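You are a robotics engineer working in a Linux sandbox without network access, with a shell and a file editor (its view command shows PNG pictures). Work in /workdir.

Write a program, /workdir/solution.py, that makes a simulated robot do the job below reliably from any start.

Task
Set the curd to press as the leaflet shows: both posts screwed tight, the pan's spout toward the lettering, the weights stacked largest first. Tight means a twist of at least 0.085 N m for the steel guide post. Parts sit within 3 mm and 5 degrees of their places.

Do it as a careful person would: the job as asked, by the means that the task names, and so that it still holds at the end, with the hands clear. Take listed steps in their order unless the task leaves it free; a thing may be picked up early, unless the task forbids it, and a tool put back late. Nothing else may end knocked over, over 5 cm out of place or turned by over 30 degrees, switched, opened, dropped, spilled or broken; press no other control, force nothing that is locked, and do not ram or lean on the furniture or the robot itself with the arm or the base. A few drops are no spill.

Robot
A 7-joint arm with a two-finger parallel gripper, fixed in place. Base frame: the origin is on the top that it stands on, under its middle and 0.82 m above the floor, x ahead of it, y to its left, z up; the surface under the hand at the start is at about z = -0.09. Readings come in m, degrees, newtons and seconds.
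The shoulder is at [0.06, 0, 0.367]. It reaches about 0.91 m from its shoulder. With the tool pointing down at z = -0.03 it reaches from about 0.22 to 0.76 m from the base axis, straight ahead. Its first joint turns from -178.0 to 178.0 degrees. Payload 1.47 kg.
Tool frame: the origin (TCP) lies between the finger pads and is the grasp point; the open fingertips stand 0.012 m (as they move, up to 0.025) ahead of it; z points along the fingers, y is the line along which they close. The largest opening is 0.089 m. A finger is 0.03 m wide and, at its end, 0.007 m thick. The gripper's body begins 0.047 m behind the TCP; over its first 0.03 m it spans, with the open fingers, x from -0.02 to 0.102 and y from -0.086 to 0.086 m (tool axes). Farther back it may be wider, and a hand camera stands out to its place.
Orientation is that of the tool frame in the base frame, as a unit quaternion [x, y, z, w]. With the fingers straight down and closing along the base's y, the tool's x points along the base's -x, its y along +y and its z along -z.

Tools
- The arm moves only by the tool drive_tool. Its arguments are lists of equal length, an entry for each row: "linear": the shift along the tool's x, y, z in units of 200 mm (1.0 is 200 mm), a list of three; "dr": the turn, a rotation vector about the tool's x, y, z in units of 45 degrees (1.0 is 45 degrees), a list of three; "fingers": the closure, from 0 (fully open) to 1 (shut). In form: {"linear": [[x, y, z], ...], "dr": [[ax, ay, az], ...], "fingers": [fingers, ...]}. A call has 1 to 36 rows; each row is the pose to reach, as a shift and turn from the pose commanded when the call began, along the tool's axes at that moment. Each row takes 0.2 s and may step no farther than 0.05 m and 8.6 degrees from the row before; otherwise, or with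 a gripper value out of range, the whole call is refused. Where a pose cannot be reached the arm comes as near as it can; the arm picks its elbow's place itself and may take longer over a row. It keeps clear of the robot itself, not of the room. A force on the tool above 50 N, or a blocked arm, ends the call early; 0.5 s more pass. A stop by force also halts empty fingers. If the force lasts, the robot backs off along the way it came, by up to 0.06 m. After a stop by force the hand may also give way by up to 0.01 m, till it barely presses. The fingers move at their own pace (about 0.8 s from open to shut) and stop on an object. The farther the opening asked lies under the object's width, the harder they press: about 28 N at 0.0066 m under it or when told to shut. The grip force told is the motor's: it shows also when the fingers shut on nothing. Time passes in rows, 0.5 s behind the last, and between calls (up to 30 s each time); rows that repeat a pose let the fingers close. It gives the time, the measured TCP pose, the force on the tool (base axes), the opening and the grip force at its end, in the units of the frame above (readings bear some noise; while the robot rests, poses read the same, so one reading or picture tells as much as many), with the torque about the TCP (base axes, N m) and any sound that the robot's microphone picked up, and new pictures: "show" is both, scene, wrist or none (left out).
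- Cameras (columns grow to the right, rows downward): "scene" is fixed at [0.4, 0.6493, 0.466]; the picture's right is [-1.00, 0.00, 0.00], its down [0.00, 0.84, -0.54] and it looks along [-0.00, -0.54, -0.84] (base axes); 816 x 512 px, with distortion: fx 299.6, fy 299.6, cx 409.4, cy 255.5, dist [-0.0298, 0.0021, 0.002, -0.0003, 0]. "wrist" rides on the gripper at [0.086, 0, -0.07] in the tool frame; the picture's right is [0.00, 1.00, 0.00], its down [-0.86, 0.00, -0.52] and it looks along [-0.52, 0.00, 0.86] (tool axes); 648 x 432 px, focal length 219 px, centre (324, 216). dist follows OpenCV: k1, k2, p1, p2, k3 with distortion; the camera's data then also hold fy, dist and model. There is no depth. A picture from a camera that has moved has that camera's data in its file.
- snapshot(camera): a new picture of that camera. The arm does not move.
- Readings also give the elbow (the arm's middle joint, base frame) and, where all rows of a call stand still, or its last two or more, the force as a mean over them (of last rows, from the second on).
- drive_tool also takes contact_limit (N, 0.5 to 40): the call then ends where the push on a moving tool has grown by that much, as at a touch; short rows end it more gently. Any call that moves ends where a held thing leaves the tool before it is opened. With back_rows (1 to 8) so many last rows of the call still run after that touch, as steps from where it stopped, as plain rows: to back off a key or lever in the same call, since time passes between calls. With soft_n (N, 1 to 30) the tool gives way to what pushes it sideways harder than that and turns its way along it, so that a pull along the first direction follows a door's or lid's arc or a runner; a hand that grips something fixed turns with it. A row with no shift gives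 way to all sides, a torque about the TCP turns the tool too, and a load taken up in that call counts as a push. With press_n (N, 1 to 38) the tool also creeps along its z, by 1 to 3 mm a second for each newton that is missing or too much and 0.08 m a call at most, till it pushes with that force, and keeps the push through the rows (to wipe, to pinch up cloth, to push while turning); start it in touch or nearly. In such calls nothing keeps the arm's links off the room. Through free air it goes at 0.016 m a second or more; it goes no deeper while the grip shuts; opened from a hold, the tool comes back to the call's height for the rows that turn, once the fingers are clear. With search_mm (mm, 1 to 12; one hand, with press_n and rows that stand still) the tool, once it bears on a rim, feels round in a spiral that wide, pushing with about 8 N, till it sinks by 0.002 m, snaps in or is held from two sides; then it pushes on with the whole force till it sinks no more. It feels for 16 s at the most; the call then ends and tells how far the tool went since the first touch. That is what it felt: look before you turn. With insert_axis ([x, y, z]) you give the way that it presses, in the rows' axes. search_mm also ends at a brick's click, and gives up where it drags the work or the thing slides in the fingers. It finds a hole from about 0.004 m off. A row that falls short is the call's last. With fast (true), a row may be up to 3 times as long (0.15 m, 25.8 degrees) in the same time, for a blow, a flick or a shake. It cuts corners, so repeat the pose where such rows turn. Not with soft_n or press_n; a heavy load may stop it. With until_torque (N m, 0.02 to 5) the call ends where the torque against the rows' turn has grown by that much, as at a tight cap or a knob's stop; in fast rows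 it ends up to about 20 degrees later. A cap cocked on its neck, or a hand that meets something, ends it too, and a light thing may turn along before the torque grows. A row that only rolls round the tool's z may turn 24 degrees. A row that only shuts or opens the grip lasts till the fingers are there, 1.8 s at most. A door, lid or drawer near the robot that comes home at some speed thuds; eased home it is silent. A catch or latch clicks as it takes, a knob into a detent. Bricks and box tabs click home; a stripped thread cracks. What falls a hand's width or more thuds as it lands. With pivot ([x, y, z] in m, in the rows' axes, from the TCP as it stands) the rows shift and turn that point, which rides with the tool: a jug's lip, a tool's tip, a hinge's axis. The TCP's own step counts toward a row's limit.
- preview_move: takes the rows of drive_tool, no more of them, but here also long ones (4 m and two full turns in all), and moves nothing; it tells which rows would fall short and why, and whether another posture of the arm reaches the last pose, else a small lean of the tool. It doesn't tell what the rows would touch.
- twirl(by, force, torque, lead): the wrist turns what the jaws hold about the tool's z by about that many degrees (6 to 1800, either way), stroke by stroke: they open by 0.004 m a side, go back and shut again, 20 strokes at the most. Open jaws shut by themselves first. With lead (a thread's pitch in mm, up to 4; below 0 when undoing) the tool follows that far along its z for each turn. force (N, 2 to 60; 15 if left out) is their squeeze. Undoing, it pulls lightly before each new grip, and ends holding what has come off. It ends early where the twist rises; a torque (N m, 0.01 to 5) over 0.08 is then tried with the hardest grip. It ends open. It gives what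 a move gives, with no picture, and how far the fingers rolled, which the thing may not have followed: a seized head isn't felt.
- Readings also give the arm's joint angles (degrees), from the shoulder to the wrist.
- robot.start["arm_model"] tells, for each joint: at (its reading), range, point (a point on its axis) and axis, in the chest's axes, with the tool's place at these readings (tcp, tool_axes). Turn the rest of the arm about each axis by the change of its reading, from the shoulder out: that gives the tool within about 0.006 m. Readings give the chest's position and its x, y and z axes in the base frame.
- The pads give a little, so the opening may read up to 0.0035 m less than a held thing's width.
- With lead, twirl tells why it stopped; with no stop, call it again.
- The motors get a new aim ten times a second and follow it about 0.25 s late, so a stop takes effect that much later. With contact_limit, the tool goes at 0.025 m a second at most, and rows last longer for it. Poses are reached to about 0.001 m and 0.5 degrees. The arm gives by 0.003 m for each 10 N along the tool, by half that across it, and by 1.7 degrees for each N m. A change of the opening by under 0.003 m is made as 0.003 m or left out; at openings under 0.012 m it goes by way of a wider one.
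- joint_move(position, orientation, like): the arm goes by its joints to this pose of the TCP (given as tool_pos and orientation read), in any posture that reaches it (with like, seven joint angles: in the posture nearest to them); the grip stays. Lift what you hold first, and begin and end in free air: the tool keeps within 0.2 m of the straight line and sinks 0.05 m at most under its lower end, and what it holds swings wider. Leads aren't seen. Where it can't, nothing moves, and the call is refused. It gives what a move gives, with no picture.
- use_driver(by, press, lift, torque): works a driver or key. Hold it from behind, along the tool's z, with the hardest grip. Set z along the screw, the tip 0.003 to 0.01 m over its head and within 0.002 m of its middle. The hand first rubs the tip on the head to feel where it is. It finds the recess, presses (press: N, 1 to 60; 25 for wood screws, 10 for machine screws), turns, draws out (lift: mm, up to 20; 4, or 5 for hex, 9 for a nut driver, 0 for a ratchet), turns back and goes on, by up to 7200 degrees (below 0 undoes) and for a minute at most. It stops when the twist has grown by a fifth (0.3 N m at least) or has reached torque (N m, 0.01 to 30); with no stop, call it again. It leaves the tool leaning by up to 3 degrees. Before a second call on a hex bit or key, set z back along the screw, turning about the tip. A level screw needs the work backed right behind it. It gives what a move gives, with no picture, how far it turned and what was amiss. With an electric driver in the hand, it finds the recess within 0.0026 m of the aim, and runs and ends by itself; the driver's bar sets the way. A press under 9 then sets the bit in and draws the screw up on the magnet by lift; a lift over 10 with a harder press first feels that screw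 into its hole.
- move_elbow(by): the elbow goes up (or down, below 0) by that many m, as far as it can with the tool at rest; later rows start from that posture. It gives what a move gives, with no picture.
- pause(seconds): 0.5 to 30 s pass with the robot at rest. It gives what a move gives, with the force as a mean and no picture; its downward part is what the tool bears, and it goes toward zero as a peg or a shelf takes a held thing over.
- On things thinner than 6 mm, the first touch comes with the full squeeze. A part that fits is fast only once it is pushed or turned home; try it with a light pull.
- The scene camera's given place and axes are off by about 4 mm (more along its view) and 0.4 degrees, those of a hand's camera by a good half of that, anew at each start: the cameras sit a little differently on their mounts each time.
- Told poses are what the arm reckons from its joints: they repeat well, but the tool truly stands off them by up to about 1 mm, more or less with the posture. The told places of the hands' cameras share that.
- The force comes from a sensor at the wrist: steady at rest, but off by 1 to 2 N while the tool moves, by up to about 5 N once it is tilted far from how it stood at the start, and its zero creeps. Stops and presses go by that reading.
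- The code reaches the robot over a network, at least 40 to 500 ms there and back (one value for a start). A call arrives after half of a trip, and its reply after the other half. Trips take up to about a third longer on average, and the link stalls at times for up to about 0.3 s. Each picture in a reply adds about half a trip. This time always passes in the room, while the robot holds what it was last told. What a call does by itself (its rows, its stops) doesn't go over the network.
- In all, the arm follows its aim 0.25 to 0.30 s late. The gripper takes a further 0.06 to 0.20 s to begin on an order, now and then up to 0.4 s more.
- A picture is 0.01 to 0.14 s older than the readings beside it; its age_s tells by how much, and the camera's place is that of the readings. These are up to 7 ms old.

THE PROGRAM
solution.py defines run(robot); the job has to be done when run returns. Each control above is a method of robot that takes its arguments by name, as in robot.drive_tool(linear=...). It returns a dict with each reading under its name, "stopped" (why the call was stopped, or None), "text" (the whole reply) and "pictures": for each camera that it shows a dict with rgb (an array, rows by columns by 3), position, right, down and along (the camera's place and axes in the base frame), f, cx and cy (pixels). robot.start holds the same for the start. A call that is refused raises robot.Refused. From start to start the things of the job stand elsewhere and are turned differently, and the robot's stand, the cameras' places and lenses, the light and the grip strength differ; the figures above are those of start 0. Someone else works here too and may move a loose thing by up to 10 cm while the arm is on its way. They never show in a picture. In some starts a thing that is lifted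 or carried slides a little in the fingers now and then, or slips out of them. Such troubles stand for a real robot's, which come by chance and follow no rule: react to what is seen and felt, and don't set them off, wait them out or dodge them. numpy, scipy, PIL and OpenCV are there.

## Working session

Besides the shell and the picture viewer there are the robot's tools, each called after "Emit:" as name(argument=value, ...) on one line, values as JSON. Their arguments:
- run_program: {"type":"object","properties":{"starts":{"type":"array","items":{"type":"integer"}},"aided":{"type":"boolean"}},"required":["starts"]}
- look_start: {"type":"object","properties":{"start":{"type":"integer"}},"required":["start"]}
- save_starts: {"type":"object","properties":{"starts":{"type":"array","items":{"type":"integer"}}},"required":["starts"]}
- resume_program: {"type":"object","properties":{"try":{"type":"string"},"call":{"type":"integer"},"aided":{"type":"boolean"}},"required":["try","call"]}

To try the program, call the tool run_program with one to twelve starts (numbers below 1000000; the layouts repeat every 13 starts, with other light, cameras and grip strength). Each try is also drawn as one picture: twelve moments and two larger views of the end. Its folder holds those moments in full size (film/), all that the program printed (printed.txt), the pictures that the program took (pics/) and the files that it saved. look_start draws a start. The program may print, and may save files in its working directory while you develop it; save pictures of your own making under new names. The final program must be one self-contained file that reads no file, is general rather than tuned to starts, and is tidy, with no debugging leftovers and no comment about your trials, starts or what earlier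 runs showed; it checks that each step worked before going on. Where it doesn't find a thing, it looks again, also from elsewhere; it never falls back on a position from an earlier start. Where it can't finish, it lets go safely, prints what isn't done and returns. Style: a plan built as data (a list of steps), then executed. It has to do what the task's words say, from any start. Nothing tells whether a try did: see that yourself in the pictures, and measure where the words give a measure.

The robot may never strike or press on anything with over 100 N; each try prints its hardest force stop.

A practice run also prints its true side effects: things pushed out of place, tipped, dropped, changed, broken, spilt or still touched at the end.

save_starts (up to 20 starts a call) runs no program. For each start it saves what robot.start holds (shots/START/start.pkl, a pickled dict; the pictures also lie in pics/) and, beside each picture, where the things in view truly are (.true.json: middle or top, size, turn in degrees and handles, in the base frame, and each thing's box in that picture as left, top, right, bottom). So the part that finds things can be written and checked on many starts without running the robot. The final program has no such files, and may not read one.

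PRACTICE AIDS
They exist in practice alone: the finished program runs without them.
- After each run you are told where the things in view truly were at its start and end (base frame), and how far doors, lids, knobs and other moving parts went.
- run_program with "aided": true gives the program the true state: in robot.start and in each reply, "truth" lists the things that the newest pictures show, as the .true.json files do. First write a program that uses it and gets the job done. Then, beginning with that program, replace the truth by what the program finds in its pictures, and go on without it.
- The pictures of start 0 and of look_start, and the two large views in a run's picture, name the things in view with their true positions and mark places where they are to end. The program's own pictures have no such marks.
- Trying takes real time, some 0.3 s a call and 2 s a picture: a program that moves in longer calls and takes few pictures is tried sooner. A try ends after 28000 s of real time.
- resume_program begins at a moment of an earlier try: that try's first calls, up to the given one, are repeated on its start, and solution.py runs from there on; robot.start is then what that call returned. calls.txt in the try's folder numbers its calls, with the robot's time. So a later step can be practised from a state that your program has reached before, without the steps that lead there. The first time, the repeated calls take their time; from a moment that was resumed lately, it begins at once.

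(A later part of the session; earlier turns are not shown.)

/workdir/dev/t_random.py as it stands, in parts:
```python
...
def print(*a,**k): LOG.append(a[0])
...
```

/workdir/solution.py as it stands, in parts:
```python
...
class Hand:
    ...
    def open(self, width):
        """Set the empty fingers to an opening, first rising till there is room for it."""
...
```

View /tmp/a.png

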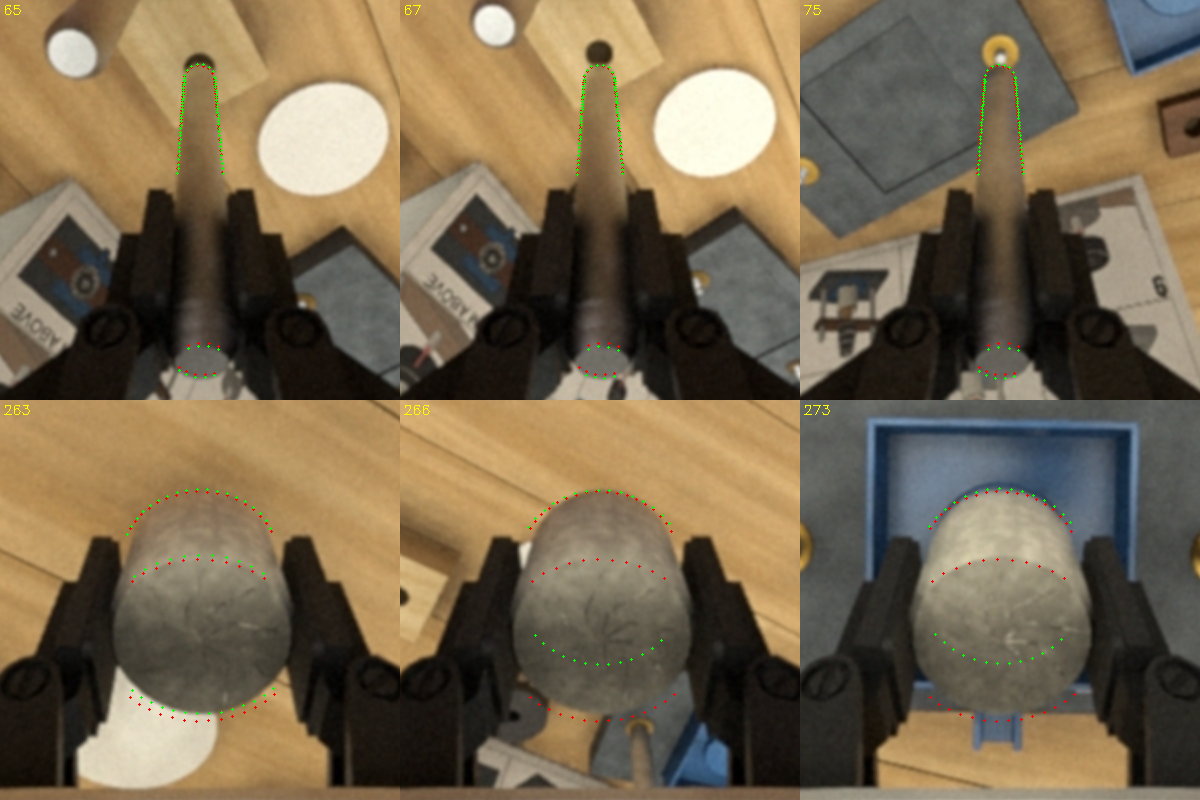

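```bash
cd /workdir; ls dev; sed -n 1,200p dev/trace.py | grep -n "regard\|SLID\|def look\|pickle" | cut -c1-260; grep -h SLID runs/0{23,27,32,43,44,45,46}_*/trace.txt | wc -l; grep SLID runs/0{23,27,32,43,44,45,46}_*/trace.txt | sed 's/runs.//; s/.trace.txt//; s/  */ /g' | cut -c1-130 | head -50
```

```text
base.py
brief.sh
col.py
common.py
ctx.sh
data.py
dims.py
e1.py
e2.py
e3.py
e4.py
e5.py
e6.py
ed.py
inject.py
lay.py
leaflets.pkl
logs.py
mont.py
ov.py
posts.py
replay.py
rings.py
solution_028.py
solution_047.py
solution_049.py
sum.sh
t_a.py
t_arm.py
t_det.py
t_first.py
t_grasp.py
t_hold.py
t_hold2.py
t_leaf.py
t_moved.py
t_plan.py
t_post.py
t_random.py
t_seek.py
t_survey.py
t_unroll.py
trace.py
truthbench.py
vis.py
4:import pickle, time as _time, sys as _sys
44:    with open('log.pkl', 'ab') as f: pickle.dump(_LOG[-1], f)
68:_after(Bench, 'in_fingers', lambda s, o, t, h, v, w: f"{t.name} {o[0]:.2f} hold {o[1].p / MM} {o[1].R[:2, 2] / DEG}" + _err(t, v.tool @ o[1]) + ('' if close(o[1], h, 4, 3) else ' SLID'))
45
023_start109: in_fingers: follower 0.72 hold [ 0.6 0.2 53.4] [-1.2 0.1] err [ 0.4 -0.6 -0.2] lean 1.3/0 SLID [0.5s]
023_start54: in_fingers: second post 0.71 hold [ -0.1 -0.3 152.6] [0.1 0.1] err [ 0. 0.4 -0.4] lean 0.1/0 SLID [0.4s]
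023_start63: in_fingers: pan 0.84 hold [ -0.8 -46.4 42.4] [0.5 0.2] err [-1.4 -0.4 -2.3] lean 0.7/2 yaw -0.4 SLID [1.6s]
023_start64: in_fingers: pan 0.79 hold [-4.8 46. 48.1] [40.1 0.2] err [-0.1 -0.1 -0.6] lean 16.5/17 yaw 0.8 SLID [1.3s]
023_start72: in_fingers: curd 0.72 hold [-0.7 -0.2 42.4] [ 0.1 -0.3] err [-0.1 0.6 -0.3] lean 0.6/1 SLID [0.5s]
023_start72: in_fingers: hoop 0.75 hold [-18.4 0.2 71.3] [12.6 -0.1] err [ 0.6 -0. -1.9] lean 2.3/2 SLID [0.6s]
027_start130: in_fingers: first post 0.68 hold [ -1.3 -0.5 143.7] [-0.3 0.2] err [-0.3 0. -0.6] lean 0.3/0 SLID [0.5s]
027_start130: in_fingers: pan 0.81 hold [ -0.4 -46.6 37.5] [0.2 0.1] err [-0.4 0.6 -0.5] lean 0.1/1 yaw -0.1 SLID [0.0s]
027_start130: in_fingers: small weight 0.74 hold [-0.6 -0. 30.8] [-1.8 -0. ] err [-0.5 0.6 -0.2] lean 1.8/0 SLID [0.4s]
027_start131: in_fingers: first post 0.78 hold [ -0.9 0. 143.7] [-0.7 0. ] err [-0.5 -1.6 -1.1] lean 0.9/0 SLID [0.5s]
027_start131: in_fingers: bar 0.47 hold [ 0.8 -1.4 128.6] [0.2 0.9] err [1.7 0.5 5.2] lean 0.7/1 yaw -1.2 SLID [0.8s]
027_start132: in_fingers: curd 0.71 hold [ 0.5 0.2 35.1] [ 0.2 -0.1] err [ 0.8 -0.1 0.9] lean 0.1/1 SLID [0.5s]
027_start134: in_fingers: first post 0.80 hold [ -2.1 0.1 146.2] [-0.5 0.1] err [-0.2 0.1 -0.4] lean 0.3/0 SLID [0.5s]
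027_start135: in_fingers: curd 0.80 hold [ 1.2 -0. 36.5] [-2.7 -0.1] err [ 0. -0.1 2.1] lean 0.8/0 SLID [0.5s]
027_start137: in_fingers: pan 0.78 hold [ -2. -46.9 48.7] [-0.2 -0.4] err [-0.5 1.7 -3.7] lean 0.7/4 yaw -0.3 SLID [1.2s]
027_start141: in_fingers: bar 0.71 hold [ 0. -0.1 94.4] [-0.3 -0. ] err [-0.5 0.4 -1.1] lean 0.4/0 yaw -0.1 SLID [0.0s]
032_start166: in_fingers: first post 0.76 hold [ 3.6 0.6 145.3] [-2.4 -0.2] err [3.1 0.2 0.2] lean 2.2/0 SLID [0.5s]
032_start168: in_fingers: pan 0.86 hold [-5.6 46. 47.5] [40.9 0.2] err [-0. -0.9 -0.7] lean 17.7/18 yaw 0.5 SLID [1.5s]
043_start1043: in_fingers: medium weight 0.67 hold [-11.3 -0.1 32.7] [27.8 0. ] err [-1.6 1. -3.4] lean 0.6/1 SLID [0.4s]
043_start1051: in_fingers: second post 0.59 hold [ -2.1 -1. 143.9] [-0.1 0.2] err [-0.5 0.2 -1.6] lean 0.6/1 SLID [0.3s]
043_start1051: in_fingers: hoop 0.75 hold [15.9 0. 66.5] [-15.7 -0. ] err [ 0.6 -0.1 -1.3] lean 0.2/0 SLID [0.0s]
043_start1052: in_fingers: pan 0.80 hold [-3.4 46.4 46.7] [37.7 -0.4] err [-0.5 0.3 -1.2] lean 13.1/13 yaw 0.4 SLID [1.1s]
043_start935: in_fingers: pan 0.81 hold [-4.1 46.4 46.4] [38.7 -0.1] err [ 0.4 -0.6 -0.6] lean 14.2/14 yaw 0.3 SLID [1.1s]
043_start935: in_fingers: hoop 0.83 hold [-0.1 0.1 71.9] [ 0.1 -0.2] err [ 0. -0.1 0.5] lean 0.0/0 SLID [0.6s]
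044_start1004: in_fingers: follower 0.73 hold [ 1. -0. 54.3] [-2.7 0. ] err [ 0.2 2.2 -1.3] lean 2.5/0 SLID [0.5s]
044_start140: in_fingers: follower 0.77 hold [ 0.9 -0.2 54.3] [-2.4 0. ] err [-0.4 -0.3 -0.7] lean 2.3/0 SLID [0.4s]
044_start72: in_fingers: first post 0.58 hold [ 69.4 0. 109.2] [-39. 0.2] err [-1.9 0.8 1.9] lean 2.4/5 SLID [0.4s]
044_start72: in_fingers: follower 0.82 hold [23. -0.1 51.8] [-34.6 0.1] err [-0.2 -0.4 0.3] lean 7.6/6 SLID [0.5s]
044_start72: in_fingers: medium weight 0.72 hold [-0.9 0. 36.6] [ 1.2 -0.1] err [ 0.1 -0.3 0.3] lean 1.4/0 SLID [0.4s]
045_start174: in_fingers: pan 0.89 hold [ 21.1 -46.3 41.9] [14.8 -0.2] err [ 0.1 0.1 -0.8] lean 4.9/4 yaw 0.5 SLID [1.1s]
045_start175: in_fingers: first post 0.80 hold [-11.4 -0.1 156. ] [ 4.3 -0. ] err [-0.1 0.2 -0.9] lean 0.8/1 SLID [0.3s]
045_start175: in_fingers: medium weight 0.73 hold [-0.3 0.3 29.9] [1.2 0. ] err [-0. -0.5 0.4] lean 1.7/1 SLID [0.4s]
045_start179: in_fingers: curd 0.71 hold [-0.1 0.1 35.3] [-2. -0.5] err [-1.4 -0.6 0.6] lean 0.4/0 SLID [0.5s]
045_start181: in_fingers: pan 0.86 hold [-6.2 45.9 47.8] [41.7 0. ] err [ 0.2 -0.4 -0.2] lean 18.6/18 yaw 0.3 SLID [0.9s]
045_start183: in_fingers: second post 0.73 hold [ -0.9 0.4 156.6] [ 0.5 -0.1] err [ 0.6 -1. -0.1] lean 0.4/0 SLID [0.3s]
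045_start183: in_fingers: curd 0.64 hold [ 1. -0.2 40.1] [-2.1 -0. ] err [ 0. -1.9 -0.3] lean 1.0/1 SLID [0.4s]
045_start183: in_fingers: large weight 0.65 hold [ 1.1 -0.1 46.5] [-3.4 -0. ] err [-1.6 -0.8 -1.4] lean 0.3/1 SLID [0.4s]
046_start186: in_fingers: medium weight 0.69 hold [ 0. -0. 30.7] [-1.4 -0.3] err [ 0. 0.3 -0.3] lean 1.4/0 SLID [0.3s]
046_start187: in_fingers: first post 0.66 hold [ -1.8 -0.1 157.1] [0.6 0. ] err [-0.5 -1.8 0.3] lean 0.7/0 SLID [0.4s]
046_start188: in_fingers: small weight 0.62 hold [ 2.9 -0.3 30.1] [-14. 0.] err [-0.7 -0.3 -0.6] lean 1.8/0 SLID [0.4s]
046_start191: in_fingers: medium weight 0.73 hold [ 1.5 0. 31. ] [-8.5 0. ] err [-2. -0.7 -0.6] lean 1.7/1 SLID [0.4s]
046_start192: in_fingers: large weight 0.75 hold [-2.7 -0.3 45.4] [4.7 0. ] err [-0.6 0.1 1.9] lean 0.1/0 SLID [0.0s]
046_start193: in_fingers: second post 0.72 hold [ -2.8 -0.4 170.3] [0.7 0.2] err [-0.4 -2.4 -1.5] lean 0.7/0 SLID [0.5s]
046_start194: in_fingers: pan 0.86 hold [-6.3 46.1 48.1] [42.4 0.1] err [ 0.2 0.4 -0.3] lean 19.7/19 yaw -0.1 SLID [1.0s]
046_start194: in_fingers: curd 0.71 hold [-0.9 -0.1 47.8] [-0.9 -0. ] err [-0.8 -0.1 -0.4] lean 0.6/0 SLID [0.5s]
```

```bash
cd /workdir && cmp solution.py dev/solution_049.py && echo SAME && wc -l solution.py && grep -nE "open\(|pickle|np\.load|imread|imwrite|truth|TRACE|INJECT|start [0-9]|TODO|debug" solution.py | head -20; python3 -c "import ast;ast.parse(open('/workdir/solution.py').read());print('parses')"; sed -n 1,60p solution.py
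```

```text
SAME
1920 solution.py
1213:    def open(self, width):
1527:        self.hand.open(OPEN)
1695:        hand.open(thing.grip.approach)
1862:        hand.open(post.grip.parting)
parses
"""Sets the curd to press as the leaflet shows.

The hand's camera surveys the table, and the parts are found by fitting their shapes to the edges in its pictures.
Then the steps of PLAN are worked through: a part is grasped, steered over its place by eye, lowered by feel and
looked at to see that it sits. One that was moved, slid in the fingers or fell is found again and taken anew.
"""
import re
from collections import Counter
from contextlib import suppress
from copy import copy
from dataclasses import dataclass, field
from itertools import chain, islice, repeat, takewhile

import cv2
import numpy as np
from scipy import ndimage
from scipy.spatial.transform import Rotation

MM = 0.001
DEG = np.pi / 180
UP = np.array([0.0, 0.0, 1.0])


class Trouble(Exception):
    """A step did not come off as meant."""


class Refusal(Trouble):
    """The robot would not make a move."""


class Knock(Exception):
    """The arm ran into something that it did not know of."""


# A picture that shows too little to fit a shape to fails a step as well.
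FAILURES = (Trouble, Knock, ValueError)


def mark(entry):
    """The number that heads an entry, by which entries are ranked."""
    return entry[0]


def first_of(attempts):
    """The first of some attempts that gave a result, or None; the later ones are not made."""
    return next(filter(None, attempts), None)


# ---------------------------------------------------------------- geometry

def unit(v):
    return v / np.linalg.norm(v, axis=-1, keepdims=True)


def wrap(angle):
    return (angle + np.pi) % (2 * np.pi) - np.pi


def turn(vector):
```

```bash
cd /workdir && ls; ls -d tries/* 2>/dev/null | tail -15; tail -120 solution.py
```

```text
build.sh
dev
pics
py.sh
runs
shots
solution.py
src
start0
        return False

    def put_down(self, step, places=()):
        """Set the held part at one of the places, or else on bare table."""
        hand, thing = self.hand, self.hand.held
        goal = first_of(self.carry(goals, HOVER) for goals in chain([places], self.stagings(step)))
        if not goal:
            raise Trouble("it cannot be put down")
        if not self.lower(goal.p[2], 20 * MM):
            raise Trouble("it does not come to rest")
        thing.pose, thing.lost = goal, goal.p if goal.fallen else None
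        hand.release()
        hand.rise(0.05)

    def withdraw(self, thing):
        """Lift the open fingers off a part. Returns the view from there."""
        self.hand.rise(max(thing.form.edges[:, 2].max() + 0.05 - self.hand.pose.p[2], 0.04))
        return [self.hand.look()]

    # ------------------------------------------------------------ the actions; each tells whether its step is done

    def place(self, step):
        hand, thing = self.hand, self.things[step.part]
        if thing.lost is not None:
            goal = self.goals(step)[0]
            self.find_again(thing, [goal])
            if close(thing.shape.like(thing.pose, goal), goal, 5, 8) and self.check(step):
                return True
        if not hand.held and not self.take(step) and self.bench.stands(thing):
            self.put_down(step, [thing.pose])
            return False
        if not (thing.ready and self.insert(step)):
            self.put_down(step)
            return False
        thing.pose = hand.pose @ hand.hold
        hand.release()
        if not self.check(step, self.withdraw(thing)):
            thing.lost = thing.pose.p
            raise Trouble("it does not sit right")
        return True

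    def screw(self):
        """Turn what the fingers are round till it is tight. If it binds early, it is backed off and run in anew."""
        hand, rolled, backed = self.hand, 0, False
        for _ in range(5):
            hand.call("twirl", by=1800, force=15, torque=TIGHT, lead=PITCH)
            rolled += hand.reading["fingers rolled"]
            slip = re.search(r"too hard.* about ([\d.]+) N m", hand.stopped)
            if "torque asked for" in hand.stopped or slip and float(slip[1]) >= 0.1:
                if rolled > THREAD or backed:
                    return True
                backed = True
                hand.call("twirl", by=-200, force=30, lead=-PITCH)
        return False

    def tighten(self, step):
        hand, post = self.hand, self.things[step.part]
        axis = upright(np.r_[post.pose.place(0.15 * UP)[:2], post.pose.p[2]])
        skin, obstacles = hand.skin(post.grip.parting), self.bench.obstacles(post)
        tool = min((axis @ grasp for _, grasp in post.grip.grasps(0, axis, self.bench.level)),
                   key=lambda pose: hand.cost(pose, skin, obstacles, 1 * MM))
        hand.open(post.grip.parting)
        hand.travel(tool.shifted(0.05 * UP))
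        if not hand.slide(tool, step=4 * MM, contact_limit=5):
            raise Trouble("the fingers did not get round it")
        tight = self.screw()
        hand.jaws(post.grip.parting)
        post.seat = upright(np.r_[post.seat.p[:2], step.z * MM])
        if not self.check(step, self.withdraw(post)):
            if not tight:
                post.seat, post.lost = None, post.pose.p
            raise Trouble("it does not stand on its stud")
        return tight

    # ------------------------------------------------------------ working through the plan

    @property
    def left(self):
        return [step for step in PLAN if step not in self.done or not self.things[step.part].seat]

    def attempt(self, step):
        self.tries[step] += 1
        try:
            if getattr(self, step.action)(step):
                self.done.add(step)
        except FAILURES as trouble:
            print(f"{step.action} {step.part}: {trouble}")
            self.back_off()

    def back_off(self):
        with suppress(*FAILURES):
            if self.hand.pose.p[2] < self.bench.level + 0.35:
                self.hand.rise(0.05, step=5 * MM, contact_limit=12)

    def let_go(self):
        """Leave what is held on the table or, failing that, on what lies below it."""
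        hand = self.hand
        for _ in range(2):
            with suppress(*FAILURES):
                if hand.held:
                    self.put_down(self.left[0])
        with suppress(*FAILURES):
            if hand.held:
                hand.rise(self.bench.level - hand.pose.p[2], step=3 * MM, contact_limit=3)
                hand.release()
        self.back_off()


def run(robot):
    job = Job(robot)
    try:
        job.survey()
    except FAILURES as trouble:
        print(f"survey: {trouble}")
    else:
        while job.left and job.tries[job.left[0]] < TRIES and job.hand.knocks < KNOCKS:
            job.attempt(job.left[0])
    job.let_go()
    if job.left:
        print("Not done: " + ", ".join(f"{step.action} {step.part}" for step in job.left))
```

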